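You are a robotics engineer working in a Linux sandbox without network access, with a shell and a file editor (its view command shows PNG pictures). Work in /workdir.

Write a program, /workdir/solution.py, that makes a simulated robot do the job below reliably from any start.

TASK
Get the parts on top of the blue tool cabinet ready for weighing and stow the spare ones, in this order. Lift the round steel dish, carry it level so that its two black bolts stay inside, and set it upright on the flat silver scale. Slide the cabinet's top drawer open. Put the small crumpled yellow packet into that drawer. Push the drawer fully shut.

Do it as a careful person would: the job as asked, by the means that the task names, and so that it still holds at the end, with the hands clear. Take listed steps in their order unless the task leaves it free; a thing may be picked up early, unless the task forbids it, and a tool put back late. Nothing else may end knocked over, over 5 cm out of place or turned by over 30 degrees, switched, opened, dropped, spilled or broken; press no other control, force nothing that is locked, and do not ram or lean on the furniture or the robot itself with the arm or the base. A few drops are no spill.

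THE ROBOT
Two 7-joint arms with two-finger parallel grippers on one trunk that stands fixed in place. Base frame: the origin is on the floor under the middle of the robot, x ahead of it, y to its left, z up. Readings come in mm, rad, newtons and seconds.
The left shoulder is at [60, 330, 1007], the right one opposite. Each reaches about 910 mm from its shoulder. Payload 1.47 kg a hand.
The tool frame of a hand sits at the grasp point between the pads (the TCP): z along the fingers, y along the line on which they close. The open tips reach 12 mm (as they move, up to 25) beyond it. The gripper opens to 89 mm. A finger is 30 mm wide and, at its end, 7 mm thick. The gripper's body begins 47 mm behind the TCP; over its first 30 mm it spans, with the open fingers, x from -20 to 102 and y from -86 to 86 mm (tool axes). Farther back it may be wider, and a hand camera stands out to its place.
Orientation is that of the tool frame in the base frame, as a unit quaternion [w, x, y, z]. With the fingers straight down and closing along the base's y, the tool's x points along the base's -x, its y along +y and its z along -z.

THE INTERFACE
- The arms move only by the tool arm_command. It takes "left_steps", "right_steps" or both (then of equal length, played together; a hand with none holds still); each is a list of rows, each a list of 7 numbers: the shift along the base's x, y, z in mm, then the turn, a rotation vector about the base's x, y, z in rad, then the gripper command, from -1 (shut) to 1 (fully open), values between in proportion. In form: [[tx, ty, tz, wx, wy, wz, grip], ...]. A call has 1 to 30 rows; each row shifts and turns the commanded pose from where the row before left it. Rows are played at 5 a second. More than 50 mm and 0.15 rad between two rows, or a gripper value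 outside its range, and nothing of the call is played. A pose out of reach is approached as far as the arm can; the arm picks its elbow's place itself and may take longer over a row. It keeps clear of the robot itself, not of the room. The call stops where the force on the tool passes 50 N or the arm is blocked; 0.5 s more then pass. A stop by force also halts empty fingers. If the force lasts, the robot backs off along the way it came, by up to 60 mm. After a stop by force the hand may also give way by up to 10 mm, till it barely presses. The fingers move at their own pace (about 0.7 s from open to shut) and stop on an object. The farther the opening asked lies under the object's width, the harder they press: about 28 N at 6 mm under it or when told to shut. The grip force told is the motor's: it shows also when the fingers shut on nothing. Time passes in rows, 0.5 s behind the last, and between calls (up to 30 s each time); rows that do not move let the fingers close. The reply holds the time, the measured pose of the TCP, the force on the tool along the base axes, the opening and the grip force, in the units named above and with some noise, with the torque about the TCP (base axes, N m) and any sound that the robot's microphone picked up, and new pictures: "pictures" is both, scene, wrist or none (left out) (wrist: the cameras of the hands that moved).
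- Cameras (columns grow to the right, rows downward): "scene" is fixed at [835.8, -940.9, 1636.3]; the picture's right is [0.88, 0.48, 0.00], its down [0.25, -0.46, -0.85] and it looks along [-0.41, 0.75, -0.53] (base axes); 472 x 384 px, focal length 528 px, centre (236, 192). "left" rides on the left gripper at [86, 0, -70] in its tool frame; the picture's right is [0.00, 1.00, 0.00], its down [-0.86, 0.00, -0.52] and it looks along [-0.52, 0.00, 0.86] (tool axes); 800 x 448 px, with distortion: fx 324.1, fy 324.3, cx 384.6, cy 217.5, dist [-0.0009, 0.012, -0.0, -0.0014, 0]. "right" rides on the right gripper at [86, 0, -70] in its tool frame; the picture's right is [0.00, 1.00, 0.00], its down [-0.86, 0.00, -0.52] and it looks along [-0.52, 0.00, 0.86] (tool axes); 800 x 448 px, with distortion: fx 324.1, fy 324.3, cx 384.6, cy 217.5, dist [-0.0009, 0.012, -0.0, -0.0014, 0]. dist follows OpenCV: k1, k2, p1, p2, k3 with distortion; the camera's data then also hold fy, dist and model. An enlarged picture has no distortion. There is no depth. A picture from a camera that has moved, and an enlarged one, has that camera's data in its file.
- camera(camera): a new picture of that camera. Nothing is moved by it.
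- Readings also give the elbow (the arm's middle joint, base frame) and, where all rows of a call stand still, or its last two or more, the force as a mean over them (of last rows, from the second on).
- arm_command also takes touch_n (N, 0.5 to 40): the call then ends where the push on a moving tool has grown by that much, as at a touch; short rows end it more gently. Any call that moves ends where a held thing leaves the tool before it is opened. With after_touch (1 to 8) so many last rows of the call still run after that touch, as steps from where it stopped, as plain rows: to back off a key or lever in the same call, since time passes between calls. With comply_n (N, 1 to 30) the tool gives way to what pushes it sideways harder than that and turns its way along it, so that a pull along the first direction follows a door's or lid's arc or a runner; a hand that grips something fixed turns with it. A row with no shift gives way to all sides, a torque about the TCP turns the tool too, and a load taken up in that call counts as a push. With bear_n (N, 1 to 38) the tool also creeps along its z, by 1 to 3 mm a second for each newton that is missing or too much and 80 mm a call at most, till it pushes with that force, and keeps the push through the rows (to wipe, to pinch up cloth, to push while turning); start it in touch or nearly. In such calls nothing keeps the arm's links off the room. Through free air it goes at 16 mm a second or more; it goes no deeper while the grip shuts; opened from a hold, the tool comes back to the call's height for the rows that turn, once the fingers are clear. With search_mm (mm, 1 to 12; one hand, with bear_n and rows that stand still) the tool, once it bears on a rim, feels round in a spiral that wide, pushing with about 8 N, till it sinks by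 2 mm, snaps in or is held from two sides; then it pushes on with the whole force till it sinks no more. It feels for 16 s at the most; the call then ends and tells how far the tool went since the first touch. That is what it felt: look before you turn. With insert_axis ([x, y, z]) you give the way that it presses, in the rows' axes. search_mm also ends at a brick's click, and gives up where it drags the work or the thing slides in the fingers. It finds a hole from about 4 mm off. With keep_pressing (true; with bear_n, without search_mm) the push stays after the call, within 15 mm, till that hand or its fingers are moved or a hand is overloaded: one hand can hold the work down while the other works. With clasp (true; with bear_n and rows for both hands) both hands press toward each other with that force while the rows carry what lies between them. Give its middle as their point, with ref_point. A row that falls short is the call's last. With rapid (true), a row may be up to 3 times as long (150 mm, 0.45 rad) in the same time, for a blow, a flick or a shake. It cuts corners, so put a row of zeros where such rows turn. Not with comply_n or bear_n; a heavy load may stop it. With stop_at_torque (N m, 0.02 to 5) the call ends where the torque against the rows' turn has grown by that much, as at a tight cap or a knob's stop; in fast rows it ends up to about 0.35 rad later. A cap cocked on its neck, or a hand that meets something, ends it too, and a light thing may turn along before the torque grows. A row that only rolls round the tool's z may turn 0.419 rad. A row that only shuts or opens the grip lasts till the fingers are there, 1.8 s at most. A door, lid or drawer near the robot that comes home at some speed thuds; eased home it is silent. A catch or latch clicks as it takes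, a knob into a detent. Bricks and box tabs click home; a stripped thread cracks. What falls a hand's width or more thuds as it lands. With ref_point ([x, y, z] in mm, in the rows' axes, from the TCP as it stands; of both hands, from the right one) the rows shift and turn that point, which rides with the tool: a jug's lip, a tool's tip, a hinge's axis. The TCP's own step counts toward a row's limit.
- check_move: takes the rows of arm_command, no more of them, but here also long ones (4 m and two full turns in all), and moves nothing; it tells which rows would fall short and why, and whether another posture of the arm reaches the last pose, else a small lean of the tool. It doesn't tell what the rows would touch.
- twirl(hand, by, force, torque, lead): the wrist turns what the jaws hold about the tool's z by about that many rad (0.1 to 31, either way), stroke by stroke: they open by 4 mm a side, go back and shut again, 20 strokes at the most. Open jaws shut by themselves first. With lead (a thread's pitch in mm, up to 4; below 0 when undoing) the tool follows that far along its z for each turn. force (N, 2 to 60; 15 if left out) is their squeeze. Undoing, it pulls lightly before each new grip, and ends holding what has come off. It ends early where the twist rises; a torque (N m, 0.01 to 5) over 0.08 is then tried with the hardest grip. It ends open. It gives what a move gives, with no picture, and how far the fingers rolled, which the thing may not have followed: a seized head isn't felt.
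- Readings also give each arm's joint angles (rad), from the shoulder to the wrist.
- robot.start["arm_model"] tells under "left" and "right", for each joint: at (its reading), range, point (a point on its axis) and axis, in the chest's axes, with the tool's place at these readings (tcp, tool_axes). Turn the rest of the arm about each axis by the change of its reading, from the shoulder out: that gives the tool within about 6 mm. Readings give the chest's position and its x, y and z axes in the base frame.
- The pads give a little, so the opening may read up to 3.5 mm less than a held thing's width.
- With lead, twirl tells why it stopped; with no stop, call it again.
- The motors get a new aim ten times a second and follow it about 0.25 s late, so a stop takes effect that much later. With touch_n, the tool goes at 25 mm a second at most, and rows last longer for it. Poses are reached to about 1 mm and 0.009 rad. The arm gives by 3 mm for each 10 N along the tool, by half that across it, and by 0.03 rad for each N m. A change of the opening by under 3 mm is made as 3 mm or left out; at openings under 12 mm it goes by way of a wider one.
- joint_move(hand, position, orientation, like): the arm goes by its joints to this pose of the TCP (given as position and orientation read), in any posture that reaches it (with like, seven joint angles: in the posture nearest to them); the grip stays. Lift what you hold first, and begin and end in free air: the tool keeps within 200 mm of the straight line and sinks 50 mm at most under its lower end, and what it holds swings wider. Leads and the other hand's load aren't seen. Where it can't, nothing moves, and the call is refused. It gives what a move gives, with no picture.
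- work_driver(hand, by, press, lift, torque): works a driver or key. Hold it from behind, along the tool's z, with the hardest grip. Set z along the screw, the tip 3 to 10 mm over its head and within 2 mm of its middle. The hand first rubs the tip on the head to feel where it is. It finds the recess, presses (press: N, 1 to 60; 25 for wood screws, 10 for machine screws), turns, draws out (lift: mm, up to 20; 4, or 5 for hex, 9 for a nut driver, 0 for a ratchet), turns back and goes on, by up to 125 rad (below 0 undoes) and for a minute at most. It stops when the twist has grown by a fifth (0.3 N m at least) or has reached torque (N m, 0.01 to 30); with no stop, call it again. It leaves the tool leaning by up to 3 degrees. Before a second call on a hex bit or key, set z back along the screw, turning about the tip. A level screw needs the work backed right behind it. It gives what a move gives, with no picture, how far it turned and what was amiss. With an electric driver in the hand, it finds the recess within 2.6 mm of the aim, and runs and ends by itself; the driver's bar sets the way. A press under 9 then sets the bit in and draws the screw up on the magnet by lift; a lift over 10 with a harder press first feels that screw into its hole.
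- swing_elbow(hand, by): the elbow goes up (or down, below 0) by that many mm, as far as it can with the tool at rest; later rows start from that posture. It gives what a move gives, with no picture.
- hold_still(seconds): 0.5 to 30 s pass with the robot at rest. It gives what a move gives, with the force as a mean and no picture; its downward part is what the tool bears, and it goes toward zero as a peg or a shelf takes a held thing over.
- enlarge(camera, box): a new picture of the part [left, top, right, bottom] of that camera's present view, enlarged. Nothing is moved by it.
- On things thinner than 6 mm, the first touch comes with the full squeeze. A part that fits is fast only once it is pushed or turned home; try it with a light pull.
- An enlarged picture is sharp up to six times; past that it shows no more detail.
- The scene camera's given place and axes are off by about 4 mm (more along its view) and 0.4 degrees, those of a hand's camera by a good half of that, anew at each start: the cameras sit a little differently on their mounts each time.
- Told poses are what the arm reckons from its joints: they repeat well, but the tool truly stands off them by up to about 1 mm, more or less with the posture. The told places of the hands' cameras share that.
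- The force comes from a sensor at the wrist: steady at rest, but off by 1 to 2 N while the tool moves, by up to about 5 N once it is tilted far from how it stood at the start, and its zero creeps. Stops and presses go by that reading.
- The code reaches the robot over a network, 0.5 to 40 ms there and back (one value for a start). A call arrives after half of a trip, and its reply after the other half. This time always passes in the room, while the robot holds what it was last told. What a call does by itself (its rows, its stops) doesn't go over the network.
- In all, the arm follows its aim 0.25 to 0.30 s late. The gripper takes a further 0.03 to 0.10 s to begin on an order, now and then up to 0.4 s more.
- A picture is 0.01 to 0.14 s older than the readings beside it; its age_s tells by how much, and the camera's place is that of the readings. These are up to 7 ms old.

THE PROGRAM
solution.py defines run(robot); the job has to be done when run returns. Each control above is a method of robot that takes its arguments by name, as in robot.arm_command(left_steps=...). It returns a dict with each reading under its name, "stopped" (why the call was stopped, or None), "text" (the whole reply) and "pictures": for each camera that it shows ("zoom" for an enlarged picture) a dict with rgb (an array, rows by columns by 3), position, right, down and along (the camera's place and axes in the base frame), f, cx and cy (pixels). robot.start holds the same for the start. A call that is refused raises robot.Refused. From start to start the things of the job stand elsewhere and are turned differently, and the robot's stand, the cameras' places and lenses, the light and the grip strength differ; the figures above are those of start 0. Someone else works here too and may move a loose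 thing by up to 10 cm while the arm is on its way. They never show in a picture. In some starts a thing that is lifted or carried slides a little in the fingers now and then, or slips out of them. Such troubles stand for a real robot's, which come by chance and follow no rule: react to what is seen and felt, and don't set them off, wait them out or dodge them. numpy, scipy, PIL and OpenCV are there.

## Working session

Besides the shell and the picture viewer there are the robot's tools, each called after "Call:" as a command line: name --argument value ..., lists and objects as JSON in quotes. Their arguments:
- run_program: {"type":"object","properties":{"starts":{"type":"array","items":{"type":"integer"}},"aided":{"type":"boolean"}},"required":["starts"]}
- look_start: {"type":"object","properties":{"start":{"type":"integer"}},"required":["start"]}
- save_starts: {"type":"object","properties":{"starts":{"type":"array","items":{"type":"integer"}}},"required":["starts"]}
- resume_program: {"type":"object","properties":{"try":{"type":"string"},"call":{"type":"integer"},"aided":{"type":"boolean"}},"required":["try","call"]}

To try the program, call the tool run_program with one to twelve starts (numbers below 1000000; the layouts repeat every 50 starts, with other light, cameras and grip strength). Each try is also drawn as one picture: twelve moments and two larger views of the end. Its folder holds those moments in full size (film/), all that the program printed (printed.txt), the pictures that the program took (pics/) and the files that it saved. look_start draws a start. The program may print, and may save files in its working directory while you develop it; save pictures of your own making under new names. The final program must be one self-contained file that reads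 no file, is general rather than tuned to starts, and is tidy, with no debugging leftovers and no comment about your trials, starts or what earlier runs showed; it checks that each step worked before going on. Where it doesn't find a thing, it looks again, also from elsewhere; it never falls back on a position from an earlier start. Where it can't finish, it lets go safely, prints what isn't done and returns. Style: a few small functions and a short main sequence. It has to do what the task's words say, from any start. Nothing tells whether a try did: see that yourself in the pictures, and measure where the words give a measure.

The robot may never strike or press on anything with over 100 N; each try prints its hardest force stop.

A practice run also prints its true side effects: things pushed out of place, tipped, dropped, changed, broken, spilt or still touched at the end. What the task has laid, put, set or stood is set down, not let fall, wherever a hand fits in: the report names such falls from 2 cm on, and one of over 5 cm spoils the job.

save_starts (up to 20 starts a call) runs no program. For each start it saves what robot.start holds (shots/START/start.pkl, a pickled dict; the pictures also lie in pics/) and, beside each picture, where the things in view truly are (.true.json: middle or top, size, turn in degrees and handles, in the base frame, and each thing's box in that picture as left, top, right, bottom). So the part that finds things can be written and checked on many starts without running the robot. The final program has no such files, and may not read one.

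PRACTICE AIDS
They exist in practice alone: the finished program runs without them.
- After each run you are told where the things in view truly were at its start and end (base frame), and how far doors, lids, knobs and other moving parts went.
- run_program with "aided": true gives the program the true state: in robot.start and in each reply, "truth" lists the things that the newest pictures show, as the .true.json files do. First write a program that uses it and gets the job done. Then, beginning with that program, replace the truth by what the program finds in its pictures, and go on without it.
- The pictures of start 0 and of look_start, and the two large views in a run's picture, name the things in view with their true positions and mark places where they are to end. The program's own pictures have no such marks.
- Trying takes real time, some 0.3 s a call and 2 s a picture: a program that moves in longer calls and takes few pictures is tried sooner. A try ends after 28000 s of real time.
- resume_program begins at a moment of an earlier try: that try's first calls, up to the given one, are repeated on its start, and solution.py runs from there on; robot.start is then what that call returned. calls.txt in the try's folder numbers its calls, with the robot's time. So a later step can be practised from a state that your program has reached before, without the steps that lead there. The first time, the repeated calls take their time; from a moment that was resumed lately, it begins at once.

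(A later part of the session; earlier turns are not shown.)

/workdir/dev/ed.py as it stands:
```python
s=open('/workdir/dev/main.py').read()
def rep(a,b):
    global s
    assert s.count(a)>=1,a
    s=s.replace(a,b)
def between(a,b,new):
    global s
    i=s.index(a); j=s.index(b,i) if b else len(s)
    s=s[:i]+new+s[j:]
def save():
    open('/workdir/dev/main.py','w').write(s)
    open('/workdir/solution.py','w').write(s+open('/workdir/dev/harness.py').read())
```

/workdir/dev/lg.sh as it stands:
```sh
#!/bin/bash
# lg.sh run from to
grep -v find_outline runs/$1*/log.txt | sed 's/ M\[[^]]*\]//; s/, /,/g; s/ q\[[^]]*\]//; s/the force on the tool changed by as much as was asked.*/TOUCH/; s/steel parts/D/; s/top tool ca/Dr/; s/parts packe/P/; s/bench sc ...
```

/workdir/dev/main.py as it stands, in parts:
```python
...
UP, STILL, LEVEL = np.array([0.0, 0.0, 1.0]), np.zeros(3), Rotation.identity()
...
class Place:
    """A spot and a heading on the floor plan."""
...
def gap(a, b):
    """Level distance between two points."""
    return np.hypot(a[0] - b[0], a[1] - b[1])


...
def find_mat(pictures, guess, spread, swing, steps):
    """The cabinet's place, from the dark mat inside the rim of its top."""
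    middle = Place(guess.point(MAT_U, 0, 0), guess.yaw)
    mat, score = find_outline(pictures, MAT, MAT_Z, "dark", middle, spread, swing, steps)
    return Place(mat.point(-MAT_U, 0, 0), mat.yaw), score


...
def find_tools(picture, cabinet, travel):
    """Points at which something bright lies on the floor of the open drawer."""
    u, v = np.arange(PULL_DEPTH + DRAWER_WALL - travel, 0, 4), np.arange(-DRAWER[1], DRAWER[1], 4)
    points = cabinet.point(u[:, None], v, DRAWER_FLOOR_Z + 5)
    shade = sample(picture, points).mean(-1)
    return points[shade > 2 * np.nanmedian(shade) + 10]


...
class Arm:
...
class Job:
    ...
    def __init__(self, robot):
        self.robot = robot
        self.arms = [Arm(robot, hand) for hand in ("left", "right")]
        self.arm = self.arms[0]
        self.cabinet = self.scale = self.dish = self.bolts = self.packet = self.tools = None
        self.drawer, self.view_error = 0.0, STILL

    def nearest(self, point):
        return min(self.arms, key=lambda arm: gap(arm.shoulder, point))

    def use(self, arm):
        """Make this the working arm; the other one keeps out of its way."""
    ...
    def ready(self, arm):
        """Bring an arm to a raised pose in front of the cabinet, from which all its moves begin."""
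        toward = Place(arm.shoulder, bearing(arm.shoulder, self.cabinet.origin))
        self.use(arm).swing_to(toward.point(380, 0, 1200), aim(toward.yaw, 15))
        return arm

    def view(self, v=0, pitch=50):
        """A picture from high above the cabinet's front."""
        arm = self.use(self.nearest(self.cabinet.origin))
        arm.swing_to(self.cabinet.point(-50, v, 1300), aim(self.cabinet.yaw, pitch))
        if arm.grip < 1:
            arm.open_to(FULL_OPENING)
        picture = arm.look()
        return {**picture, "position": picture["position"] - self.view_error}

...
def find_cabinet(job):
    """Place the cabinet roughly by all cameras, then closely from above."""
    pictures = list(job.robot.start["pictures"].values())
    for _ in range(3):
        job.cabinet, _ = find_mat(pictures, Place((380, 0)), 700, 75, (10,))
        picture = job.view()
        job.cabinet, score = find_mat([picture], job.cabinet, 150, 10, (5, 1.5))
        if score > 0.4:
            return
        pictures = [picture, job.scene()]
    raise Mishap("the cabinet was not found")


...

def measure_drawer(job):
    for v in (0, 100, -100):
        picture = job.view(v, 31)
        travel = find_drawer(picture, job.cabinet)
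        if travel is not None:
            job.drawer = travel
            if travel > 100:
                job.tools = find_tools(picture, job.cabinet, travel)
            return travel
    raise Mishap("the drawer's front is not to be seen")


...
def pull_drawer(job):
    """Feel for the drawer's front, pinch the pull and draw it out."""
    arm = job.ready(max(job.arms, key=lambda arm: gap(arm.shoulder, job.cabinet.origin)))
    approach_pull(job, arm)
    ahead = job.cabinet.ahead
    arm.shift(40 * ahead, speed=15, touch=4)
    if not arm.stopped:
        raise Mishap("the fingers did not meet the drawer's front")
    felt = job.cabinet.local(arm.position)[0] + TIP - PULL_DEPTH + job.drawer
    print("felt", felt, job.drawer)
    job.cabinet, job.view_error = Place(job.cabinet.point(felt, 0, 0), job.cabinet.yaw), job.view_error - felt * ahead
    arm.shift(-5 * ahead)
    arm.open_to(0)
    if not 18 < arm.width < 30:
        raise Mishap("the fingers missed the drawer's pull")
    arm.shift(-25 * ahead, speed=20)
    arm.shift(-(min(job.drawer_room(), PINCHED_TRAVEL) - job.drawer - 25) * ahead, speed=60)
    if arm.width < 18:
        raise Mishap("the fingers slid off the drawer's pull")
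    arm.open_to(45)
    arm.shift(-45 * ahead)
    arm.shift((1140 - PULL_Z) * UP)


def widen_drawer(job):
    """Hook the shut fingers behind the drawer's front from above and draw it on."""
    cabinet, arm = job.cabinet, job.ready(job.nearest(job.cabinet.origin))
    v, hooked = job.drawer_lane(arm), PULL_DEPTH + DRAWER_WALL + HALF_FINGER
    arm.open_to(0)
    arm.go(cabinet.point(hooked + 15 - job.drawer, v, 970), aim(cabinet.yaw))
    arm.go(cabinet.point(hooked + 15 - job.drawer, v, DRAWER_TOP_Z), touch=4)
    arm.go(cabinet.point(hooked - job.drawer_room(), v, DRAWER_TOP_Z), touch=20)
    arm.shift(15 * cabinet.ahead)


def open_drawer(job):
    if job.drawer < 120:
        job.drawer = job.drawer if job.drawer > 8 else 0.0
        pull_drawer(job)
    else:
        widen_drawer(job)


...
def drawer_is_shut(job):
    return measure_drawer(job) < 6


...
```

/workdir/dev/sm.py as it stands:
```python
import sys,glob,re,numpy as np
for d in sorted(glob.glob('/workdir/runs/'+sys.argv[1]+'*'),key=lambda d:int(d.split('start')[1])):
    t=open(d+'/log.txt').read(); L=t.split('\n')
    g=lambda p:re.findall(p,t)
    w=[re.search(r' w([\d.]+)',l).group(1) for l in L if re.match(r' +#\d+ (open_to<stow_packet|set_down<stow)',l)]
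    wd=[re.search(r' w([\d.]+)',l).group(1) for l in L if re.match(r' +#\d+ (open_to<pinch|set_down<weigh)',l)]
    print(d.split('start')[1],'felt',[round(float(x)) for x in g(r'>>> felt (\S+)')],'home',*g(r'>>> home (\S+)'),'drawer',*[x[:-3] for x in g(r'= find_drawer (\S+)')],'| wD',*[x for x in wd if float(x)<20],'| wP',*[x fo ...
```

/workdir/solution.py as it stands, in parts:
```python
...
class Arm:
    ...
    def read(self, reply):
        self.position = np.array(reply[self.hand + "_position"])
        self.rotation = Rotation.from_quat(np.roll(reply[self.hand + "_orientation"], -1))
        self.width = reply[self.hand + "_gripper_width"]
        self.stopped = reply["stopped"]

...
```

Call:
run_program --starts '[22,50,51,52,53,54,55,56,57,58,60,61]' --aided true

```text
start 22: the program ran to its end; ended at 170 s after 93 calls; force stops 0; side effects: none; picture: runs/021_start22/film.png
truly, at the start (base frame, mm): steel parts dish middle [715.0, -130.0, 977.0], turned 90.0 degrees; bench scale pan top [677.0, 80.0, 978.0], turned 90.0 degrees; top tool cabinet drawer middle [719.0, -50.0, 872.0], slid to 0.0 (shut 0.0, open 375.0); parts packet middle [650.0, 205.0, 979.0], turned 97.0 degrees; black bolt middle [704.0, -142.0, 978.0], turned 92.0 degrees; black bolt middle [715.0, -117.0, 978.0], turned 92.0 degrees
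truly, at the end (base frame, mm): steel parts dish middle [678.0, 79.0, 995.0], turned 92.0 degrees; bench scale pan top [677.0, 80.0, 978.0], turned 90.0 degrees; top tool cabinet drawer middle [719.0, -50.0, 872.0], slid to 0.0 (shut 0.0, open 375.0); parts packet middle [670.0, 124.0, 871.0], turned 126.0 degrees
truly, parts that move: top tool cabinet drawer slides from 0 (shut) to 375 (open) mm: 0 at the start, 0 to 298.2 on the way, 0 at the end; second tool cabinet drawer slides from 0 (shut) to 375 (open) mm: 0 at the start, 0 to 0 on the way, 0 at the end; bench scale tare button slides from 0 (shut) to 2 (open) mm: -0 at the start, -0 to -0 on the way, -0 at the end; third tool cabinet drawer slides from 0 (shut) to 375 (open) mm: 0 at the start, 0 to 0 on the way, 0 at the end; fourth tool cabinet drawer slides from 0 (shut) to 375 (open) mm: 0 at the start, 0 to 0 on the way, 0 at the end
Done.

start 50: the program ran to its end; ended at 164 s after 93 calls; force stops 0; side effects: none; picture: runs/021_start50/film.png
truly, at the start (base frame, mm): steel parts dish middle [676.0, -180.0, 977.0], turned 90.0 degrees; bench scale pan top [638.0, 30.0, 978.0], turned 90.0 degrees; top tool cabinet drawer middle [669.0, -100.0, 872.0], slid to 0.0 (shut 0.0, open 375.0); parts packet middle [585.0, 159.0, 979.0], turned 92.0 degrees; bench scale middle [656.0, 30.0, 969.0], turned 90.0 degrees; bench scale tare button middle [742.0, 85.0, 979.0], slid to -0.0 (shut 0.0, open 2.0)
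truly, at the end (base frame, mm): steel parts dish middle [639.0, 28.0, 995.0], turned 90.0 degrees; bench scale pan top [638.0, 30.0, 978.0], turned 90.0 degrees; top tool cabinet drawer middle [669.0, -100.0, 872.0], slid to -0.0 (shut 0.0, open 375.0); parts packet middle [631.0, 113.0, 871.0], turned 90.0 degrees
truly, parts that move: top tool cabinet drawer slides from 0 (shut) to 375 (open) mm: 0 at the start, 0 to 299.7 on the way, -0 at the end; bench scale tare button slides from 0 (shut) to 2 (open) mm: -0 at the start, -0 to -0 on the way, -0 at the end; second tool cabinet drawer slides from 0 (shut) to 375 (open) mm: 0 at the start, 0 to 0 on the way, 0 at the end; third tool cabinet drawer slides from 0 (shut) to 375 (open) mm: 0 at the start, 0 to 0 on the way, 0 at the end; fourth tool cabinet drawer slides from 0 (shut) to 375 (open) mm: 0 at the start, 0 to 0 on the way, 0 at the end
Done.

start 51: the program ran to its end; ended at 191 s after 107 calls; force stops 0; side effects: none; picture: runs/021_start51/film.png
truly, at the start (base frame, mm): steel parts dish middle [791.0, -130.0, 977.0], turned 90.0 degrees; bench scale pan top [753.0, 80.0, 978.0], turned 90.0 degrees; top tool cabinet drawer middle [719.0, -50.0, 872.0], slid to 0.0 (shut 0.0, open 375.0); parts packet middle [633.0, 252.0, 979.0], turned 162.0 degrees
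truly, at the end (base frame, mm): steel parts dish middle [750.0, 82.0, 995.0], turned 89.0 degrees; bench scale pan top [753.0, 80.0, 978.0], turned 90.0 degrees; top tool cabinet drawer middle [719.0, -50.0, 872.0], slid to 0.0 (shut 0.0, open 375.0); parts packet middle [676.0, 126.0, 871.0], turned 165.0 degrees
truly, parts that move: top tool cabinet drawer slides from 0 (shut) to 375 (open) mm: 0 at the start, 0 to 299.2 on the way, 0 at the end; second tool cabinet drawer slides from 0 (shut) to 375 (open) mm: 0 at the start, 0 to 0 on the way, 0 at the end; bench scale tare button slides from 0 (shut) to 2 (open) mm: -0 at the start, -0 to -0 on the way, -0 at the end; third tool cabinet drawer slides from 0 (shut) to 375 (open) mm: 0 at the start, 0 to 0 on the way, 0 at the end; fourth tool cabinet drawer slides from 0 (shut) to 375 (open) mm: 0 at the start, 0 to 0 on the way, 0 at the end
Looking again: the fingers missed the packet.
Done.

start 52: the program ran to its end; ended at 170 s after 93 calls; force stops 0; side effects: none; picture: runs/021_start52/film.png
truly, at the start (base frame, mm): steel parts dish middle [729.0, -130.0, 977.0], turned 90.0 degrees; bench scale pan top [691.0, 80.0, 978.0], turned 90.0 degrees; top tool cabinet drawer middle [669.0, -50.0, 872.0], slid to 0.0 (shut 0.0, open 375.0); parts packet middle [605.0, 231.0, 979.0], turned 34.0 degrees; black bolt middle [718.0, -142.0, 978.0], turned 92.0 degrees
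truly, at the end (base frame, mm): steel parts dish middle [691.0, 80.0, 995.0], turned 91.0 degrees; bench scale pan top [691.0, 80.0, 978.0], turned 90.0 degrees; top tool cabinet drawer middle [669.0, -50.0, 872.0], slid to 0.0 (shut 0.0, open 375.0); parts packet middle [632.0, 127.0, 871.0], turned 32.0 degrees
truly, parts that move: top tool cabinet drawer slides from 0 (shut) to 375 (open) mm: 0 at the start, 0 to 298.3 on the way, 0 at the end; second tool cabinet drawer slides from 0 (shut) to 375 (open) mm: 0 at the start, 0 to 0 on the way, 0 at the end; bench scale tare button slides from 0 (shut) to 2 (open) mm: -0 at the start, -0 to -0 on the way, -0 at the end; third tool cabinet drawer slides from 0 (shut) to 375 (open) mm: 0 at the start, 0 to 0 on the way, 0 at the end; fourth tool cabinet drawer slides from 0 (shut) to 375 (open) mm: 0 at the start, 0 to 0 on the way, 0 at the end
Done.

start 53: the program ran to its end; ended at 176 s after 101 calls; force stops 0; side effects: none; picture: runs/021_start53/film.png
truly, at the start (base frame, mm): steel parts dish middle [678.0, -80.0, 977.0], turned 90.0 degrees; bench scale pan top [640.0, 130.0, 978.0], turned 90.0 degrees; top tool cabinet drawer middle [669.0, 0.0, 872.0], slid to 0.0 (shut 0.0, open 375.0); parts packet middle [786.0, 271.0, 979.0], turned 43.0 degrees; bench scale middle [658.0, 130.0, 969.0], turned 90.0 degrees
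truly, at the end (base frame, mm): steel parts dish middle [641.0, 131.0, 995.0], turned 90.0 degrees; bench scale pan top [640.0, 130.0, 978.0], turned 90.0 degrees; top tool cabinet drawer middle [669.0, 0.0, 872.0], slid to -0.0 (shut 0.0, open 375.0)
truly, parts that move: top tool cabinet drawer slides from 0 (shut) to 375 (open) mm: 0 at the start, 0 to 299.6 on the way, -0 at the end; bench scale tare button slides from 0 (shut) to 2 (open) mm: -0 at the start, -0 to -0 on the way, -0 at the end; second tool cabinet drawer slides from 0 (shut) to 375 (open) mm: 0 at the start, 0 to 0 on the way, 0 at the end; third tool cabinet drawer slides from 0 (shut) to 375 (open) mm: 0 at the start, 0 to 0 on the way, 0 at the end; fourth tool cabinet drawer slides from 0 (shut) to 375 (open) mm: 0 at the start, 0 to 0 on the way, 0 at the end
Looking again: the packet is no longer where it was.
Done.

start 54: the program ran to its end; ended at 185 s after 103 calls; force stops 0; side effects: none; picture: runs/021_start54/film.png
truly, at the start (base frame, mm): steel parts dish middle [662.0, -180.0, 977.0], turned 90.0 degrees; bench scale pan top [627.0, 30.0, 978.0], turned 90.0 degrees; top tool cabinet drawer middle [669.0, -100.0, 872.0], slid to 0.0 (shut 0.0, open 375.0); parts packet middle [644.0, 202.0, 979.0], turned 168.0 degrees; bench scale middle [645.0, 30.0, 969.0], turned 90.0 degrees; black bolt middle [651.0, -191.0, 978.0], turned 92.0 degrees; black bolt middle [662.0, -167.0, 978.0], turned 92.0 degrees; bench scale tare button middle [731.0, 85.0, 979.0], slid to -0.0 (shut 0.0, open 2.0)
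truly, at the end (base frame, mm): steel parts dish middle [628.0, 33.0, 995.0], turned 91.0 degrees; bench scale pan top [627.0, 30.0, 978.0], turned 90.0 degrees; top tool cabinet drawer middle [669.0, -100.0, 872.0], slid to -0.0 (shut 0.0, open 375.0); parts packet middle [627.0, 75.0, 871.0], turned 174.0 degrees
truly, parts that move: top tool cabinet drawer slides from 0 (shut) to 375 (open) mm: 0 at the start, 0 to 299.1 on the way, -0 at the end; bench scale tare button slides from 0 (shut) to 2 (open) mm: -0 at the start, -0 to -0 on the way, -0 at the end; second tool cabinet drawer slides from 0 (shut) to 375 (open) mm: 0 at the start, 0 to 0 on the way, 0 at the end; third tool cabinet drawer slides from 0 (shut) to 375 (open) mm: 0 at the start, 0 to 0 on the way, 0 at the end; fourth tool cabinet drawer slides from 0 (shut) to 375 (open) mm: 0 at the start, 0 to 0 on the way, 0 at the end
Looking again: the packet is no longer where it was.
Done.

start 55: the program ran to its end; ended at 170 s after 93 calls; force stops 0; side effects: none; picture: runs/021_start55/film.png
truly, at the start (base frame, mm): steel parts dish middle [677.0, -180.0, 977.0], turned 90.0 degrees; bench scale pan top [639.0, 30.0, 978.0], turned 90.0 degrees; top tool cabinet drawer middle [669.0, -100.0, 872.0], slid to 0.0 (shut 0.0, open 375.0); parts packet middle [821.0, 136.0, 979.0], turned -33.0 degrees; bench scale middle [657.0, 30.0, 969.0], turned 90.0 degrees; black bolt middle [666.0, -191.0, 978.0], turned 92.0 degrees
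truly, at the end (base frame, mm): steel parts dish middle [639.0, 27.0, 995.0], turned 92.0 degrees; bench scale pan top [639.0, 30.0, 978.0], turned 90.0 degrees; top tool cabinet drawer middle [669.0, -100.0, 872.0], slid to -0.0 (shut 0.0, open 375.0); parts packet middle [708.0, -245.0, 871.0], turned -38.0 degrees
truly, parts that move: top tool cabinet drawer slides from 0 (shut) to 375 (open) mm: 0 at the start, 0 to 299.5 on the way, -0 at the end; second tool cabinet drawer slides from 0 (shut) to 375 (open) mm: 0 at the start, 0 to 0 on the way, 0 at the end; bench scale tare button slides from 0 (shut) to 2 (open) mm: -0 at the start, -0 to -0 on the way, -0 at the end; third tool cabinet drawer slides from 0 (shut) to 375 (open) mm: 0 at the start, 0 to 0 on the way, 0 at the end; fourth tool cabinet drawer slides from 0 (shut) to 375 (open) mm: 0 at the start, 0 to 0 on the way, 0 at the end
Done.

start 56: the program ran to its end; ended at 174 s after 93 calls; force stops 0; side effects: none; picture: runs/021_start56/film.png
truly, at the start (base frame, mm): steel parts dish middle [728.0, -180.0, 977.0], turned 90.0 degrees; bench scale pan top [690.0, 30.0, 978.0], turned 90.0 degrees; top tool cabinet drawer middle [669.0, -100.0, 872.0], slid to 0.0 (shut 0.0, open 375.0); parts packet middle [850.0, 206.0, 979.0], turned 165.0 degrees; bench scale middle [708.0, 30.0, 969.0], turned 90.0 degrees
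truly, at the end (base frame, mm): steel parts dish middle [686.0, 31.0, 995.0], turned 89.0 degrees; bench scale pan top [690.0, 30.0, 978.0], turned 90.0 degrees; top tool cabinet drawer middle [669.0, -100.0, 872.0], slid to 0.0 (shut 0.0, open 375.0); parts packet middle [708.0, -245.0, 871.0], turned 175.0 degrees
truly, parts that move: top tool cabinet drawer slides from 0 (shut) to 375 (open) mm: 0 at the start, 0 to 298.2 on the way, 0 at the end; second tool cabinet drawer slides from 0 (shut) to 375 (open) mm: 0 at the start, 0 to 0 on the way, 0 at the end; bench scale tare button slides from 0 (shut) to 2 (open) mm: -0 at the start, -0 to -0 on the way, -0 at the end; third tool cabinet drawer slides from 0 (shut) to 375 (open) mm: 0 at the start, 0 to 0 on the way, 0 at the end; fourth tool cabinet drawer slides from 0 (shut) to 375 (open) mm: 0 at the start, 0 to 0 on the way, 0 at the end
Done.

start 57: the program ran to its end; ended at 291 s after 161 calls; force stops 0; side effects: none; picture: runs/021_start57/film.png
truly, at the start (base frame, mm): steel parts dish middle [734.0, -80.0, 977.0], turned 90.0 degrees; bench scale pan top [696.0, 130.0, 978.0], turned 90.0 degrees; top tool cabinet drawer middle [669.0, 0.0, 872.0], slid to 0.0 (shut 0.0, open 375.0); parts packet middle [663.0, 300.0, 979.0], turned -113.0 degrees; bench scale middle [714.0, 130.0, 969.0], turned 90.0 degrees
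truly, at the end (base frame, mm): steel parts dish middle [693.0, 129.0, 995.0], turned 89.0 degrees; bench scale pan top [696.0, 130.0, 978.0], turned 90.0 degrees; top tool cabinet drawer middle [669.0, 0.0, 872.0], slid to 0.0 (shut 0.0, open 375.0)
truly, parts that move: top tool cabinet drawer slides from 0 (shut) to 375 (open) mm: 0 at the start, 0 to 297.8 on the way, 0 at the end; bench scale tare button slides from 0 (shut) to 2 (open) mm: -0 at the start, -0 to -0 on the way, -0 at the end; second tool cabinet drawer slides from 0 (shut) to 375 (open) mm: 0 at the start, 0 to 0 on the way, 0 at the end; third tool cabinet drawer slides from 0 (shut) to 375 (open) mm: 0 at the start, 0 to 0 on the way, 0 at the end; fourth tool cabinet drawer slides from 0 (shut) to 375 (open) mm: 0 at the start, 0 to 0 on the way, 0 at the end
Not done, as 8 tries were not enough: shut the drawer; see that the dish is still on the scale.

start 58: the program ran to its end; ended at 140 s after 83 calls; force stops 0; side effects: none; picture: runs/021_start58/film.png
truly, at the start (base frame, mm): steel parts dish middle [526.0, 413.0, 977.0], turned 135.0 degrees; bench scale pan top [351.0, 535.0, 978.0], turned 135.0 degrees; top tool cabinet drawer middle [473.0, 473.0, 872.0], slid to 0.0 (shut 0.0, open 375.0); parts packet middle [337.0, 742.0, 979.0], turned 64.0 degrees; bench scale middle [363.0, 547.0, 969.0], turned 135.0 degrees; black bolt middle [517.0, 422.0, 978.0], turned 137.0 degrees; black bolt middle [527.0, 397.0, 978.0], turned 137.0 degrees; bench scale tare button middle [385.0, 647.0, 979.0], slid to -0.0 (shut 0.0, open 2.0)
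truly, at the end (base frame, mm): steel parts dish middle [356.0, 530.0, 995.0], turned 136.0 degrees; bench scale pan top [351.0, 535.0, 978.0], turned 135.0 degrees; top tool cabinet drawer middle [473.0, 473.0, 872.0], slid to 0.0 (shut 0.0, open 375.0); black bolt middle [348.0, 538.0, 996.0], turned 138.0 degrees; black bolt middle [358.0, 514.0, 996.0], turned 139.0 degrees; bench scale tare button middle [385.0, 647.0, 979.0], slid to -0.0 (shut 0.0, open 2.0); bench scale middle [363.0, 547.0, 969.0], turned 135.0 degrees
truly, parts that move: top tool cabinet drawer slides from 0 (shut) to 375 (open) mm: 0 at the start, 0 to 152.7 on the way, 0 at the end; bench scale tare button slides from 0 (shut) to 2 (open) mm: -0 at the start, -0 to -0 on the way, -0 at the end; second tool cabinet drawer slides from 0 (shut) to 375 (open) mm: 0 at the start, 0 to 0 on the way, 0 at the end; third tool cabinet drawer slides from 0 (shut) to 375 (open) mm: 0 at the start, 0 to 0 on the way, 0 at the end; fourth tool cabinet drawer slides from 0 (shut) to 375 (open) mm: 0 at the start, 0 to 0 on the way, 0 at the end
Done.

start 60: the program ran to its end; ended at 160 s after 95 calls; force stops 0; side effects: none; picture: runs/021_start60/film.png
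truly, at the start (base frame, mm): steel parts dish middle [502.0, -615.0, 977.0], turned 45.0 degrees; bench scale pan top [624.0, -440.0, 978.0], turned 45.0 degrees; top tool cabinet drawer middle [508.0, -509.0, 872.0], slid to 0.0 (shut 0.0, open 375.0); parts packet middle [837.0, -521.0, 979.0], turned 79.0 degrees; black bolt middle [486.0, -616.0, 978.0], turned 47.0 degrees; black bolt middle [511.0, -606.0, 978.0], turned 47.0 degrees; bench scale middle [636.0, -453.0, 969.0], turned 45.0 degrees
truly, at the end (base frame, mm): steel parts dish middle [620.0, -439.0, 995.0], turned 43.0 degrees; bench scale pan top [624.0, -440.0, 978.0], turned 45.0 degrees; top tool cabinet drawer middle [508.0, -509.0, 872.0], slid to 0.0 (shut 0.0, open 375.0); oil can middle [523.0, -877.0, 1053.0], turned 65.0 degrees
truly, parts that move: top tool cabinet drawer slides from 0 (shut) to 375 (open) mm: 0 at the start, 0 to 198.2 on the way, 0 at the end; bench scale tare button slides from 0 (shut) to 2 (open) mm: -0 at the start, -0 to -0 on the way, -0 at the end; second tool cabinet drawer slides from 0 (shut) to 375 (open) mm: 0 at the start, 0 to 0 on the way, 0 at the end; third tool cabinet drawer slides from 0 (shut) to 375 (open) mm: 0 at the start, 0 to 0 on the way, 0 at the end; fourth tool cabinet drawer slides from 0 (shut) to 375 (open) mm: 0 at the start, 0 to 0 on the way, 0 at the end
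Done.

start 61: the program ran to its end; ended at 164 s after 93 calls; force stops 0; side effects: none; picture: runs/021_start61/film.png
truly, at the start (base frame, mm): steel parts dish middle [729.0, -130.0, 977.0], turned 90.0 degrees; bench scale pan top [691.0, 80.0, 978.0], turned 90.0 degrees; top tool cabinet drawer middle [669.0, -50.0, 872.0], slid to 0.0 (shut 0.0, open 375.0); parts packet middle [572.0, 215.0, 979.0], turned 32.0 degrees; bench scale middle [709.0, 80.0, 969.0], turned 90.0 degrees
truly, at the end (base frame, mm): steel parts dish middle [687.0, 80.0, 995.0], turned 86.0 degrees; top tool cabinet drawer middle [669.0, -50.0, 872.0], slid to 0.0 (shut 0.0, open 375.0); parts packet middle [631.0, 131.0, 871.0], turned 34.0 degrees
truly, parts that move: top tool cabinet drawer slides from 0 (shut) to 375 (open) mm: 0 at the start, 0 to 298.2 on the way, 0 at the end; second tool cabinet drawer slides from 0 (shut) to 375 (open) mm: 0 at the start, 0 to 0 on the way, 0 at the end; bench scale tare button slides from 0 (shut) to 2 (open) mm: -0 at the start, -0 to -0 on the way, -0 at the end; third tool cabinet drawer slides from 0 (shut) to 375 (open) mm: 0 at the start, 0 to 0 on the way, 0 at the end; fourth tool cabinet drawer slides from 0 (shut) to 375 (open) mm: 0 at the start, 0 to 0 on the way, 0 at the end
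Done.
```

```bash
cd /workdir; python3 dev/sm.py 021; dev/lg.sh 021_start57 72 110 170; ls runs/021_start57/pics | tail -8
```

```text
22 felt [-1] home 1.1 drawer 0 166 300 300 0 | wD 5.7 5.7 | wP 45.1 45.1 | bolts 858 887 882 | P [670,124,871] 
50 felt [0] home 1.9 drawer -2 161 296 296 -1 | wD 5.5 5.5 | wP 42.0 42.0 | bolts 841 860 858 | P [631,113,871] 
51 felt [4] home 1.3 drawer -1 163 298 297 -1 | wD 5.0 5.0 | wP 0.0 41.8 41.0 | bolts 912 939 941 | P [676,126,871] 
52 felt [0] home 1.6 drawer -1 163 297 298 -1 | wD 5.5 5.5 | wP 45.1 45.1 | bolts 847 884 877 | P [632,127,871] 
53 felt [2] home 1.7 drawer -2 163 298 298 -2 | wD 5.8 5.0 | wP 40.0 39.6 | bolts 871 887 892 | P [614,110,871] 
54 felt [-2] home 0.8 drawer 0 166 300 301 0 | wD 5.6 5.6 | wP 39.3 39.3 | bolts 831 847 860 | P [627,75,871] 
55 felt [2] home 1.5 drawer -2 162 298 298 -2 | wD 5.7 5.7 | wP 44.5 44.5 | bolts 820 838 829 | P [708,-245,871] 
56 felt [-1] home 1.5 drawer 3 167 300 300 3 | wD 5.7 5.7 | wP 42.1 42.1 | bolts 900 917 916 | P [708,-245,871] 
57 felt [-5] home 1.0 0.8 1.0 0.9 0.8 0.9 0.9 1.0 drawer 7 170 302 302 7 7 6 7 7 7 6 7 | wD 4.4 4.4 | wP 34.1 34.1 | bolts 870 894 | P [634,190,871] 
58 felt [0] home 1.4 drawer 1 152 152 0 | wD 5.8 5.8 | wP 42.2 42.2 | bolts 838 857 852 | P [583,380,871] 
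60 felt [7] home -0.2 drawer -5 159 192 192 -5 | wD 5.7 5.7 | wP 34.0 34.0 | bolts 930 924 951 | P [639,-328,871] 
61 felt [6] home 0.4 drawer -5 159 291 292 -6 | wD 5.3 4.4 | wP 46.0 46.0 | bolts 922 931 947 | P [631,131,871] 
#72 open_to<set_down<stow_packet l t120.0 [317.9,189.3,884.8] F[-0.3,0.3,0.2] w71.9
#73 back_off<set_down<stow_packet l t121.4 [317.7,189.4,949.6] F[-0.5,0.0,0.1] w71.9
#74 rise<use<view l t123.2 [317.8,190.1,1140.3] F[-0.5,0.0,0.2] w71.9
#75 swing_to<view<survey l t125.0 [453.8,13.4,1299.9] F[0.1,0.6,1.2] w71.9
#76 open_to<view<survey l t126.0 [453.6,13.2,1300.0] F[0.1,0.7,1.1] w88.9
#77 look<view<survey D:[693.0,129.0,995.0] Dr:297.8 P:[318.0,190.0,871.0] S:[714.0,130.0,969.0]
= find_scale Place([704.5 128.5],0.40)
= find_dish [690.5 130.5 969. ]/0
= find_dish [684.5 127.5 978. ]/0
= find_dish [684.5 127.5 978. ]/0
= find_bolts n=891
= find_packet [313.8 186.1 871. ]
#78 swing_to<view<measure_drawer l t128.3 [453.5,13.6,1299.8] F[0.1,0.4,0.8] w88.9
#79 look<view<measure_drawer D:[693.0,129.0,995.0] Dr:297.8 P:[318.0,190.0,871.0] S:[714.0,130.0,969.0]
= find_drawer 302.00
= find_tools n=1518
#80 swing_to<ready<shut_drawer l t130.2 [369.1,109.8,1199.8] F[-0.1,0.5,0.6] w88.9
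#81 open_to<shut_drawer l t131.6 [369.2,109.7,1200.1] F[-0.2,0.3,0.5] w0.0
#82 go<shut_drawer l t133.9 [165.5,-10.4,1005.0] F[-0.7,0.2,0.2] w0.0
#83 go<shut_drawer l t137.4 [166.4,-10.7,937.6] F[-0.3,-0.1,0.2] w0.0
#84 go<shut_drawer l t149.3 [445.9,-11.5,924.5] F[-4.1,0.8,-1.1] w0.0
#85 shut_drawer l t152.9 [477.8,-11.8,925.1] F[-3.9,2.1,2.3] w0.0 !! heard: click | stopped in row 15 (left hand): TOUCH
>>> home 1.0
#86 shut_drawer l t153.9 [448.9,-10.6,924.6] F[-0.1,0.8,0.9] w0.0
#87 rise<use<view l t155.8 [448.6,-11.0,1140.4] F[0.0,0.3,0.7] w0.0
#88 swing_to<view<measure_drawer l t157.4 [453.4,13.3,1300.0] F[-0.2,0.3,1.0] w0.0
#89 open_to<view<measure_drawer l t158.7 [453.5,13.2,1299.8] F[-0.2,0.4,0.9] w88.4
#90 look<view<measure_drawer D:[693.0,129.0,995.0] Dr:0.0 P:[634.0,190.0,871.0] S:[714.0,130.0,969.0]
= find_drawer 7.00
#91 swing_to<ready<shut_drawer l t160.6 [369.5,109.4,1200.2] F[-0.6,0.3,0.4] w88.4
#92 open_to<shut_drawer l t161.9 [369.4,109.2,1200.2] F[-0.5,0.3,0.5] w0.0
#93 go<shut_drawer l t164.1 [449.9,-10.6,991.0] F[-0.4,0.3,1.0] w0.0
#94 go<shut_drawer l t167.5 [449.7,-12.0,925.5] F[-0.2,0.3,0.9] w0.0
#95 shut_drawer l t171.1 [477.6,-12.8,925.2] F[-0.4,0.5,0.7] w0.0 !! stopped in row 14 (left hand): TOUCH
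>>> home 0.8
#96 shut_drawer l t172.1 [448.7,-11.2,925.1] F[-0.1,0.2,0.8] w0.0
#97 rise<use<view l t174.0 [447.9,-11.4,1140.0] F[-0.2,0.2,0.8] w0.0
#98 swing_to<view<measure_drawer l t175.6 [453.7,13.4,1300.2] F[-0.4,0.3,1.2] w0.0
#99 open_to<view<measure_drawer l t176.9 [453.5,13.2,1300.2] F[-0.2,0.2,0.8] w88.9
#100 look<view<measure_drawer D:[693.0,129.0,995.0] Dr:0.0 P:[634.0,190.0,871.0] S:[714.0,130.0,969.0]
= find_drawer 7.00
#101 swing_to<ready<shut_drawer l t178.8 [369.3,109.4,1199.4] F[0.0,0.1,0.2] w88.9
#102 open_to<shut_drawer l t180.1 [369.2,109.2,1199.7] F[-0.5,0.1,0.3] w0.0
#103 go<shut_drawer l t182.3 [449.8,-10.9,992.3] F[-0.4,0.3,0.9] w0.0
#104 go<shut_drawer l t185.8 [449.3,-12.0,924.7] F[-0.3,0.6,0.9] w0.0
#105 shut_drawer l t189.2 [477.8,-12.0,924.7] F[-0.8,0.9,0.2] w0.0 !! stopped in row 14 (left hand): TOUCH
>>> home 1.0
#106 shut_drawer l t190.2 [448.8,-11.2,925.1] F[0.0,0.8,0.6] w0.0
#107 rise<use<view l t192.2 [448.2,-11.3,1139.9] F[-0.1,0.6,0.7] w0.0
#108 swing_to<view<measure_drawer l t193.7 [453.5,13.7,1300.4] F[-0.3,0.5,0.7] w0.0
#109 open_to<view<measure_drawer l t195.0 [453.4,13.5,1299.9] F[-0.3,0.4,0.8] w88.9
#110 look<view<measure_drawer D:[693.0,129.0,995.0] Dr:0.0 P:[634.0,190.0,871.0] S:[714.0,130.0,969.0]
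= find_drawer 6.00
158_left.json
158_left.png
169_left.json
169_left.png
181_left.json
181_left.png
192_left.json
192_left.png
```

```bash
cd /workdir; dev/lg.sh 021_start57 0 62 190; grep -n "pull_drawer" runs/021_start57/log.txt | cut -c1-260
```

```text
= find_mat (Place([500. -10.],0.00),0.43)
#1 swing_to<park<use l t4.2 [224.5,615.9,1219.5] F[-0.1,0.1,0.1] w88.9
#2 swing_to<view<find_cabinet r t7.0 [449.5,-9.8,1300.2] F[0.0,-0.2,0.2] w88.9
#3 look<view<find_cabinet D:[734.0,-80.0,977.0] Dr:0.0 P:[663.0,300.0,979.0] S:[714.0,130.0,969.0]
= find_mat (Place([508.5  13.5],-0.22),0.68)
#4 swing_to<park<use r t11.7 [226.2,-615.2,1220.1] F[-0.1,0.7,0.2] w88.9
#5 swing_to<view<survey l t13.8 [457.9,13.4,1300.5] F[0.8,0.7,0.9] w88.9
#6 look<view<survey D:[734.0,-80.0,977.0] Dr:0.0 P:[663.0,300.0,979.0] S:[714.0,130.0,969.0]
= find_scale Place([709.5 128.5],-0.22)
= find_dish [723.5 -75.5 969. ]/0
= find_dish [729.5 -78.5 960. ]/0
= find_dish [729.5 -78.5 960. ]/0
= find_bolts n=870
#7 scene<weigh_dish D:[734.0,-80.0,977.0] Dr:0.0 P:[663.0,300.0,979.0] S:[714.0,130.0,969.0]
= find_scale Place([709.5 126. ],0.40)
#8 swing_to<ready<plan_weighing l t16.9 [370.4,110.6,1200.5] F[0.1,0.3,0.4] w88.9
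#9 can_follow<plan_weighing<weigh_dish every row is in reach
#10 open_to<pinch_dish<weigh_dish l t18.0 [370.7,110.7,1200.1] F[0.2,0.5,0.4] w24.0
#11 go<pinch_dish<weigh_dish l t21.6 [663.4,-37.5,1054.4] F[0.4,0.4,0.7] w24.0
#12 look<sight_dish<pinch_dish D:[734.0,-80.0,977.0] Dr:0.0 P:[663.0,300.0,979.0] S:[714.0,130.0,969.0]
= find_dish [730.5 -81.5 957. ]/0
#13 go<pinch_dish<weigh_dish l t23.1 [670.2,-45.3,1031.2] F[0.0,0.2,0.2] w24.0
#14 go<pinch_dish<weigh_dish l t25.1 [681.2,-50.3,999.0] F[0.1,0.3,0.4] w24.0
#15 open_to<pinch_dish<weigh_dish l t26.2 [681.6,-50.1,999.3] F[1.2,0.6,0.7] w4.4
#16 look<sight_dish<carry_dish D:[733.0,-80.0,977.0] Dr:0.0 P:[663.0,300.0,979.0] S:[714.0,130.0,969.0]
= find_dish [730.5 -82.5 957. ]/0
#17 go<carry_dish<weigh_dish l t27.8 [680.1,-51.7,1010.5] F[0.0,0.5,-1.5] w4.4
#18 look<sight_dish<carry_dish D:[731.0,-81.0,987.0]/1 Dr:0.0 P:[663.0,300.0,979.0] S:[714.0,130.0,969.0]
= find_dish [729.  -85.1 965.2]/0
#19 go<carry_dish<weigh_dish l t30.0 [669.4,10.2,1009.7] F[0.4,0.5,-1.4] w4.4
#20 look<sight_dish<carry_dish D:[721.0,-19.0,987.0]/1 Dr:0.0 P:[663.0,300.0,979.0] S:[714.0,130.0,969.0]
= find_dish [719.3 -23.2 965.4]/0
#21 carry_dish<weigh_dish l t33.3 [640.8,158.4,1038.8] F[0.4,0.4,-1.7] w4.4
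#22 scene<follow_scale<weigh_dish D:[692.0,129.0,1015.0]/1 Dr:0.0 P:[663.0,300.0,979.0] S:[714.0,130.0,969.0]
= find_scale Place([709.5 126. ],0.40)
#23 set_down<weigh_dish l t35.5 [641.3,159.0,1017.4] F[0.0,0.2,-1.2] w4.4 !! stopped in row 8 (left hand): TOUCH
#24 open_to<set_down<weigh_dish l t36.4 [641.4,158.9,1017.5] F[0.0,0.2,0.5] w24.0
#25 back_off<set_down<weigh_dish l t37.8 [621.9,170.7,1078.7] F[0.3,0.4,0.1] w24.0
#26 rise<use<view l t39.0 [622.4,171.0,1139.9] F[0.0,0.4,0.4] w24.0
#27 swing_to<view<survey l t40.3 [458.9,14.0,1300.2] F[0.5,0.6,0.8] w24.0
#28 open_to<view<survey l t41.4 [458.5,13.3,1300.3] F[0.5,0.7,0.9] w88.9
#29 look<view<survey D:[693.0,129.0,995.0] Dr:0.0 P:[663.0,300.0,979.0] S:[714.0,130.0,969.0]
= find_scale Place([709.5 128.5],-0.22)
= find_dish [687.5 128.5 969. ]/0
= find_dish [686.  122.5 978. ]/0
= find_dish [686.  122.5 978. ]/0
= find_bolts n=868
#30 swing_to<view<measure_drawer l t43.8 [458.1,13.1,1300.5] F[0.1,0.6,0.4] w88.9
#31 look<view<measure_drawer D:[693.0,129.0,995.0] Dr:0.0 P:[663.0,300.0,979.0] S:[714.0,130.0,969.0]
= find_drawer 7.00
#32 swing_to<park<use l t47.1 [225.0,615.8,1219.9] F[0.0,-0.1,0.1] w88.9
#33 swing_to<ready<pull_drawer r t50.2 [362.2,-99.4,1200.1] F[0.0,0.2,0.3] w88.9
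#34 open_to<approach_pull<pull_drawer r t51.3 [362.1,-99.5,1200.1] F[0.0,0.0,0.3] w45.1
#35 can_follow<approach_pull<pull_drawer every row is in reach
#36 approach_pull<pull_drawer<open_drawer r t55.7 [442.4,38.4,915.7] F[-0.2,-0.6,0.5] w45.1
#37 go<approach_pull<pull_drawer r t56.9 [493.4,39.5,916.1] F[0.0,-0.1,0.5] w45.1
#38 pull_drawer<open_drawer r t59.1 [511.6,39.1,915.9] F[-0.6,-0.5,0.7] w45.1 !! stopped in row 8 (right hand): TOUCH
>>> felt -4.998056323127621 0.0
#39 pull_drawer<open_drawer r t60.1 [506.8,39.2,916.1] F[0.5,-0.4,0.4] w45.1
#40 open_to<pull_drawer<open_drawer r t61.2 [506.8,39.2,916.1] F[0.5,-0.4,0.2] w23.5
#41 pull_drawer<open_drawer r t63.2 [482.1,39.3,916.2] F[1.6,1.7,-0.1] w23.5
#42 pull_drawer<open_drawer r t66.2 [341.2,39.3,916.1] F[2.8,4.1,0.5] w23.5
#43 open_to<pull_drawer<open_drawer r t67.5 [341.2,39.3,916.1] F[0.3,-0.4,0.5] w45.1
#44 pull_drawer<open_drawer r t69.5 [295.8,40.7,917.5] F[0.1,-0.4,0.4] w45.1
#45 pull_drawer<open_drawer r t72.5 [295.3,39.9,1140.1] F[0.1,-0.6,0.5] w45.1
#46 swing_to<park<use r t75.0 [224.7,-615.3,1219.8] F[-0.2,0.3,0.3] w45.1
#47 swing_to<view<measure_drawer l t77.2 [452.8,12.2,1299.5] F[-0.4,0.1,1.1] w88.9
#48 look<view<measure_drawer D:[693.0,129.0,995.0] Dr:165.3 P:[663.0,300.0,979.0] S:[714.0,130.0,969.0]
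= find_drawer 170.00
= find_tools n=431
#49 swing_to<ready<widen_drawer l t79.0 [369.7,109.9,1199.9] F[0.1,0.3,0.7] w88.9
#50 open_to<widen_drawer<open_drawer l t81.2 [369.6,109.3,1200.0] F[0.0,0.2,0.5] w0.0
#51 go<widen_drawer<open_drawer l t83.5 [416.6,-11.2,969.3] F[-0.3,0.0,0.3] w0.0
#52 go<widen_drawer<open_drawer l t85.7 [417.2,-11.6,933.2] F[-0.3,0.0,0.4] w0.0
#53 go<widen_drawer<open_drawer l t92.3 [275.2,-10.1,933.5] F[4.0,0.1,1.0] w0.0
#54 widen_drawer<open_drawer l t93.2 [287.5,-10.2,933.1] F[-0.3,-0.1,0.3] w0.0
#55 rise<use<view l t95.2 [287.8,-10.3,1139.7] F[-0.3,-0.1,0.0] w0.0
#56 swing_to<view<measure_drawer l t96.5 [453.0,13.9,1300.1] F[0.1,0.0,0.7] w0.0
#57 open_to<view<measure_drawer l t97.9 [453.2,14.2,1300.3] F[0.0,0.1,0.7] w88.4
#58 look<view<measure_drawer D:[693.0,129.0,995.0] Dr:297.8 P:[663.0,300.0,979.0] S:[714.0,130.0,969.0]
= find_drawer 302.00
= find_tools n=1440
#59 swing_to<view<survey l t99.2 [453.1,13.4,1300.3] F[0.5,0.2,1.1] w88.4
#60 look<view<survey D:[693.0,129.0,995.0] Dr:297.8 P:[663.0,300.0,979.0] S:[714.0,130.0,969.0]
= find_scale Place([704.5 128.5],-0.22)
= find_dish [690.5 130.5 969. ]/0
= find_dish [681.5 123.  978. ]/0
= find_dish [681.5 123.  978. ]/0
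= find_bolts n=894
= find_packet [651.2 294.2 979. ]
#61 swing_to<ready<stow_packet l t102.1 [368.9,109.3,1200.3] F[0.1,0.0,0.5] w88.4
= packet_berth ([318.2 189.2 883. ],z[-0. -0. -1.] x[ 0.83 -0.55  0.  ])
= low_route ([ 651.2  294.2 1017. ],[ 592.4  273.2 1017. ],[ 504.5  273.5 1017. ],[ 318.2  189.2 1017. ])
#62 can_follow<plan_stowing<stow_packet every row is in reach
148:   #33 swing_to<ready<pull_drawer r t50.2 [362.2, -99.4, 1200.1] F[0.0, 0.2, 0.3] M[-0.03, 0.01, -0.01] w88.9 q[0.3, -0.5, 0.2, 1.9, 0.1, 1.5, -0.1]
149:   #34 open_to<approach_pull<pull_drawer r t51.3 [362.1, -99.5, 1200.1] F[0.0, 0.0, 0.3] M[-0.01, 0.0, -0.01] w45.1 q[0.3, -0.5, 0.2, 1.9, 0.1, 1.5, -0.1]
150:   #35 can_follow<approach_pull<pull_drawer every row is in reach
151:   #36 approach_pull<pull_drawer<open_drawer r t55.7 [442.4, 38.4, 915.7] F[-0.2, -0.6, 0.5] M[0.02, 0.06, 0.11] w45.1 q[-0.9, -0.6, 2.0, 2.5, -2.1, 0.9, 1.6]
152:   #37 go<approach_pull<pull_drawer r t56.9 [493.4, 39.5, 916.1] F[0.0, -0.1, 0.5] M[0.03, 0.06, 0.06] w45.1 q[-1.1, -0.7, 2.0, 2.3, -2.2, 0.8, 1.7]
153:   #38 pull_drawer<open_drawer r t59.1 [511.6, 39.1, 915.9] F[-0.6, -0.5, 0.7] M[0.01, 0.07, 0.1] w45.1 q[-1.2, -0.7, 2.0, 2.3, -2.3, 0.8, 1.7] !! stopped in row 8 (right hand): the force on the tool changed by as much as was asked; the commanded pose now 
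155:   #39 pull_drawer<open_drawer r t60.1 [506.8, 39.2, 916.1] F[0.5, -0.4, 0.4] M[0.03, 0.06, 0.11] w45.1 q[-1.1, -0.7, 2.0, 2.3, -2.3, 0.8, 1.7]
156:   #40 open_to<pull_drawer<open_drawer r t61.2 [506.8, 39.2, 916.1] F[0.5, -0.4, 0.2] M[-0.06, -0.17, 0.12] w23.5 q[-1.1, -0.7, 2.0, 2.3, -2.3, 0.8, 1.7]
157:   #41 pull_drawer<open_drawer r t63.2 [482.1, 39.3, 916.2] F[1.6, 1.7, -0.1] M[-0.13, -0.36, -0.13] w23.5 q[-1.1, -0.7, 2.0, 2.4, -2.2, 0.9, 1.6]
158:   #42 pull_drawer<open_drawer r t66.2 [341.2, 39.3, 916.1] F[2.8, 4.1, 0.5] M[-0.27, -0.24, 0.01] w23.5 q[-0.6, -0.5, 2.0, 2.6, -1.8, 1.1, 1.4]
159:   #43 open_to<pull_drawer<open_drawer r t67.5 [341.2, 39.3, 916.1] F[0.3, -0.4, 0.5] M[0.02, 0.08, 0.1] w45.1 q[-0.6, -0.5, 2.0, 2.6, -1.8, 1.1, 1.4]
160:   #44 pull_drawer<open_drawer r t69.5 [295.8, 40.7, 917.5] F[0.1, -0.4, 0.4] M[0.03, 0.05, 0.09] w45.1 q[-0.4, -0.4, 2.0, 2.6, -1.7, 1.1, 1.3]
161:   #45 pull_drawer<open_drawer r t72.5 [295.3, 39.9, 1140.1] F[0.1, -0.6, 0.5] M[0.02, 0.07, 0.12] w45.1 q[0.6, -0.7, 0.7, 2.6, -1.5, 0.8, 0.6]
```

```bash
cd /workdir/dev; cp main.py main_v3.py; cat > /tmp/e.py <<'EOF'
import sys; sys.path.insert(0,'/workdir/dev')
from ed import *
rep('''        self.arms = [Arm(robot, hand) for hand in ("left", "right")]
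        self.arm = self.arms[0]
        self.cabinet = self.scale = self.dish = self.bolts = self.packet = self.tools = None
        self.drawer, self.view_error = 0.0, STILL
''','''        self.arms = [Arm(robot, hand) for hand in ("left", "right")]
        self.arm, self.near, self.far = self.arms[0], *self.arms
        self.cabinet = self.scale = self.dish = self.bolts = self.packet = self.tools = None
        self.drawer, self.drawer_zero, self.view_error = 0.0, None, STILL
''')
rep('''        arm = self.use(self.nearest(self.cabinet.origin))
''','''        arm = self.use(self.near)
''')
rep('''        job.cabinet, _ = find_mat(pictures, Place((380, 0)), 700, 75, (10,))
''','''        job.cabinet, _ = find_mat(pictures, Place((380, 0)), 700, 75, (10,))
        job.near, job.far = sorted(job.arms, key=lambda arm: gap(arm.shoulder, job.cabinet.origin))
''')
rep('''def measure_drawer(job):
''','''def measure_drawer(job):
    """How far the drawer stands out; the first sight of it shut sets the zero."""
''')
rep('''            job.drawer = travel
            if travel > 100:
                job.tools = find_tools(picture, job.cabinet, travel)
            return travel
''','''            if job.drawer_zero is None:
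                job.drawer_zero = travel if travel < 15 else 0.0
            job.drawer = travel - job.drawer_zero
            job.tools = find_tools(picture, job.cabinet, travel) if travel > 100 else None
            return job.drawer
''')
rep('job.ready(max(job.arms, key=lambda arm: gap(arm.shoulder, job.cabinet.origin)))','job.ready(job.far)')
rep('job.ready(job.nearest(job.cabinet.origin))','job.ready(job.near)')
rep('''        job.drawer = job.drawer if job.drawer > 8 else 0.0
''','')
rep('return measure_drawer(job) < 6','return measure_drawer(job) < 4')
save()
EOF
python3 /tmp/e.py; grep -n "nearest" main.py
```

```text
386:    def nearest(self, point):
719:    arm = job.ready(job.nearest(job.packet))
```

```bash
cd /workdir/dev; cat > /tmp/e.py <<'EOF'
import sys; sys.path.insert(0,'/workdir/dev')
from ed import *
rep('''            job.tools = find_tools(picture, job.cabinet, travel) if travel > 100 else None
''','''            if travel > 100:
                job.tools = find_tools(picture, job.cabinet, travel)
''')
rep('''        self.cabinet = self.scale = self.dish = self.bolts = self.packet = self.tools = None
        self.drawer, self.drawer_zero, self.view_error = 0.0, None, STILL
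''','''        self.cabinet = self.scale = self.dish = self.bolts = self.packet = self.drawer_zero = None
        self.drawer, self.tools, self.view_error = 0.0, np.empty((0, 3)), STILL
''')
rep('''    def nearest(self, point):
        return min(self.arms, key=lambda arm: gap(arm.shoulder, point))
''','''    def by_distance(self, point):
        return sorted(self.arms, key=lambda arm: gap(arm.shoulder, point))
''')
rep('sorted(job.arms, key=lambda arm: gap(arm.shoulder, job.cabinet.origin))','job.by_distance(job.cabinet.origin)')
rep('job.nearest(job.packet)','job.by_distance(job.packet)[0]')
save()
EOF
python3 /tmp/e.py; python3 -c "import ast;ast.parse(open('/workdir/solution.py').read())"
```

```text
(no output)
```

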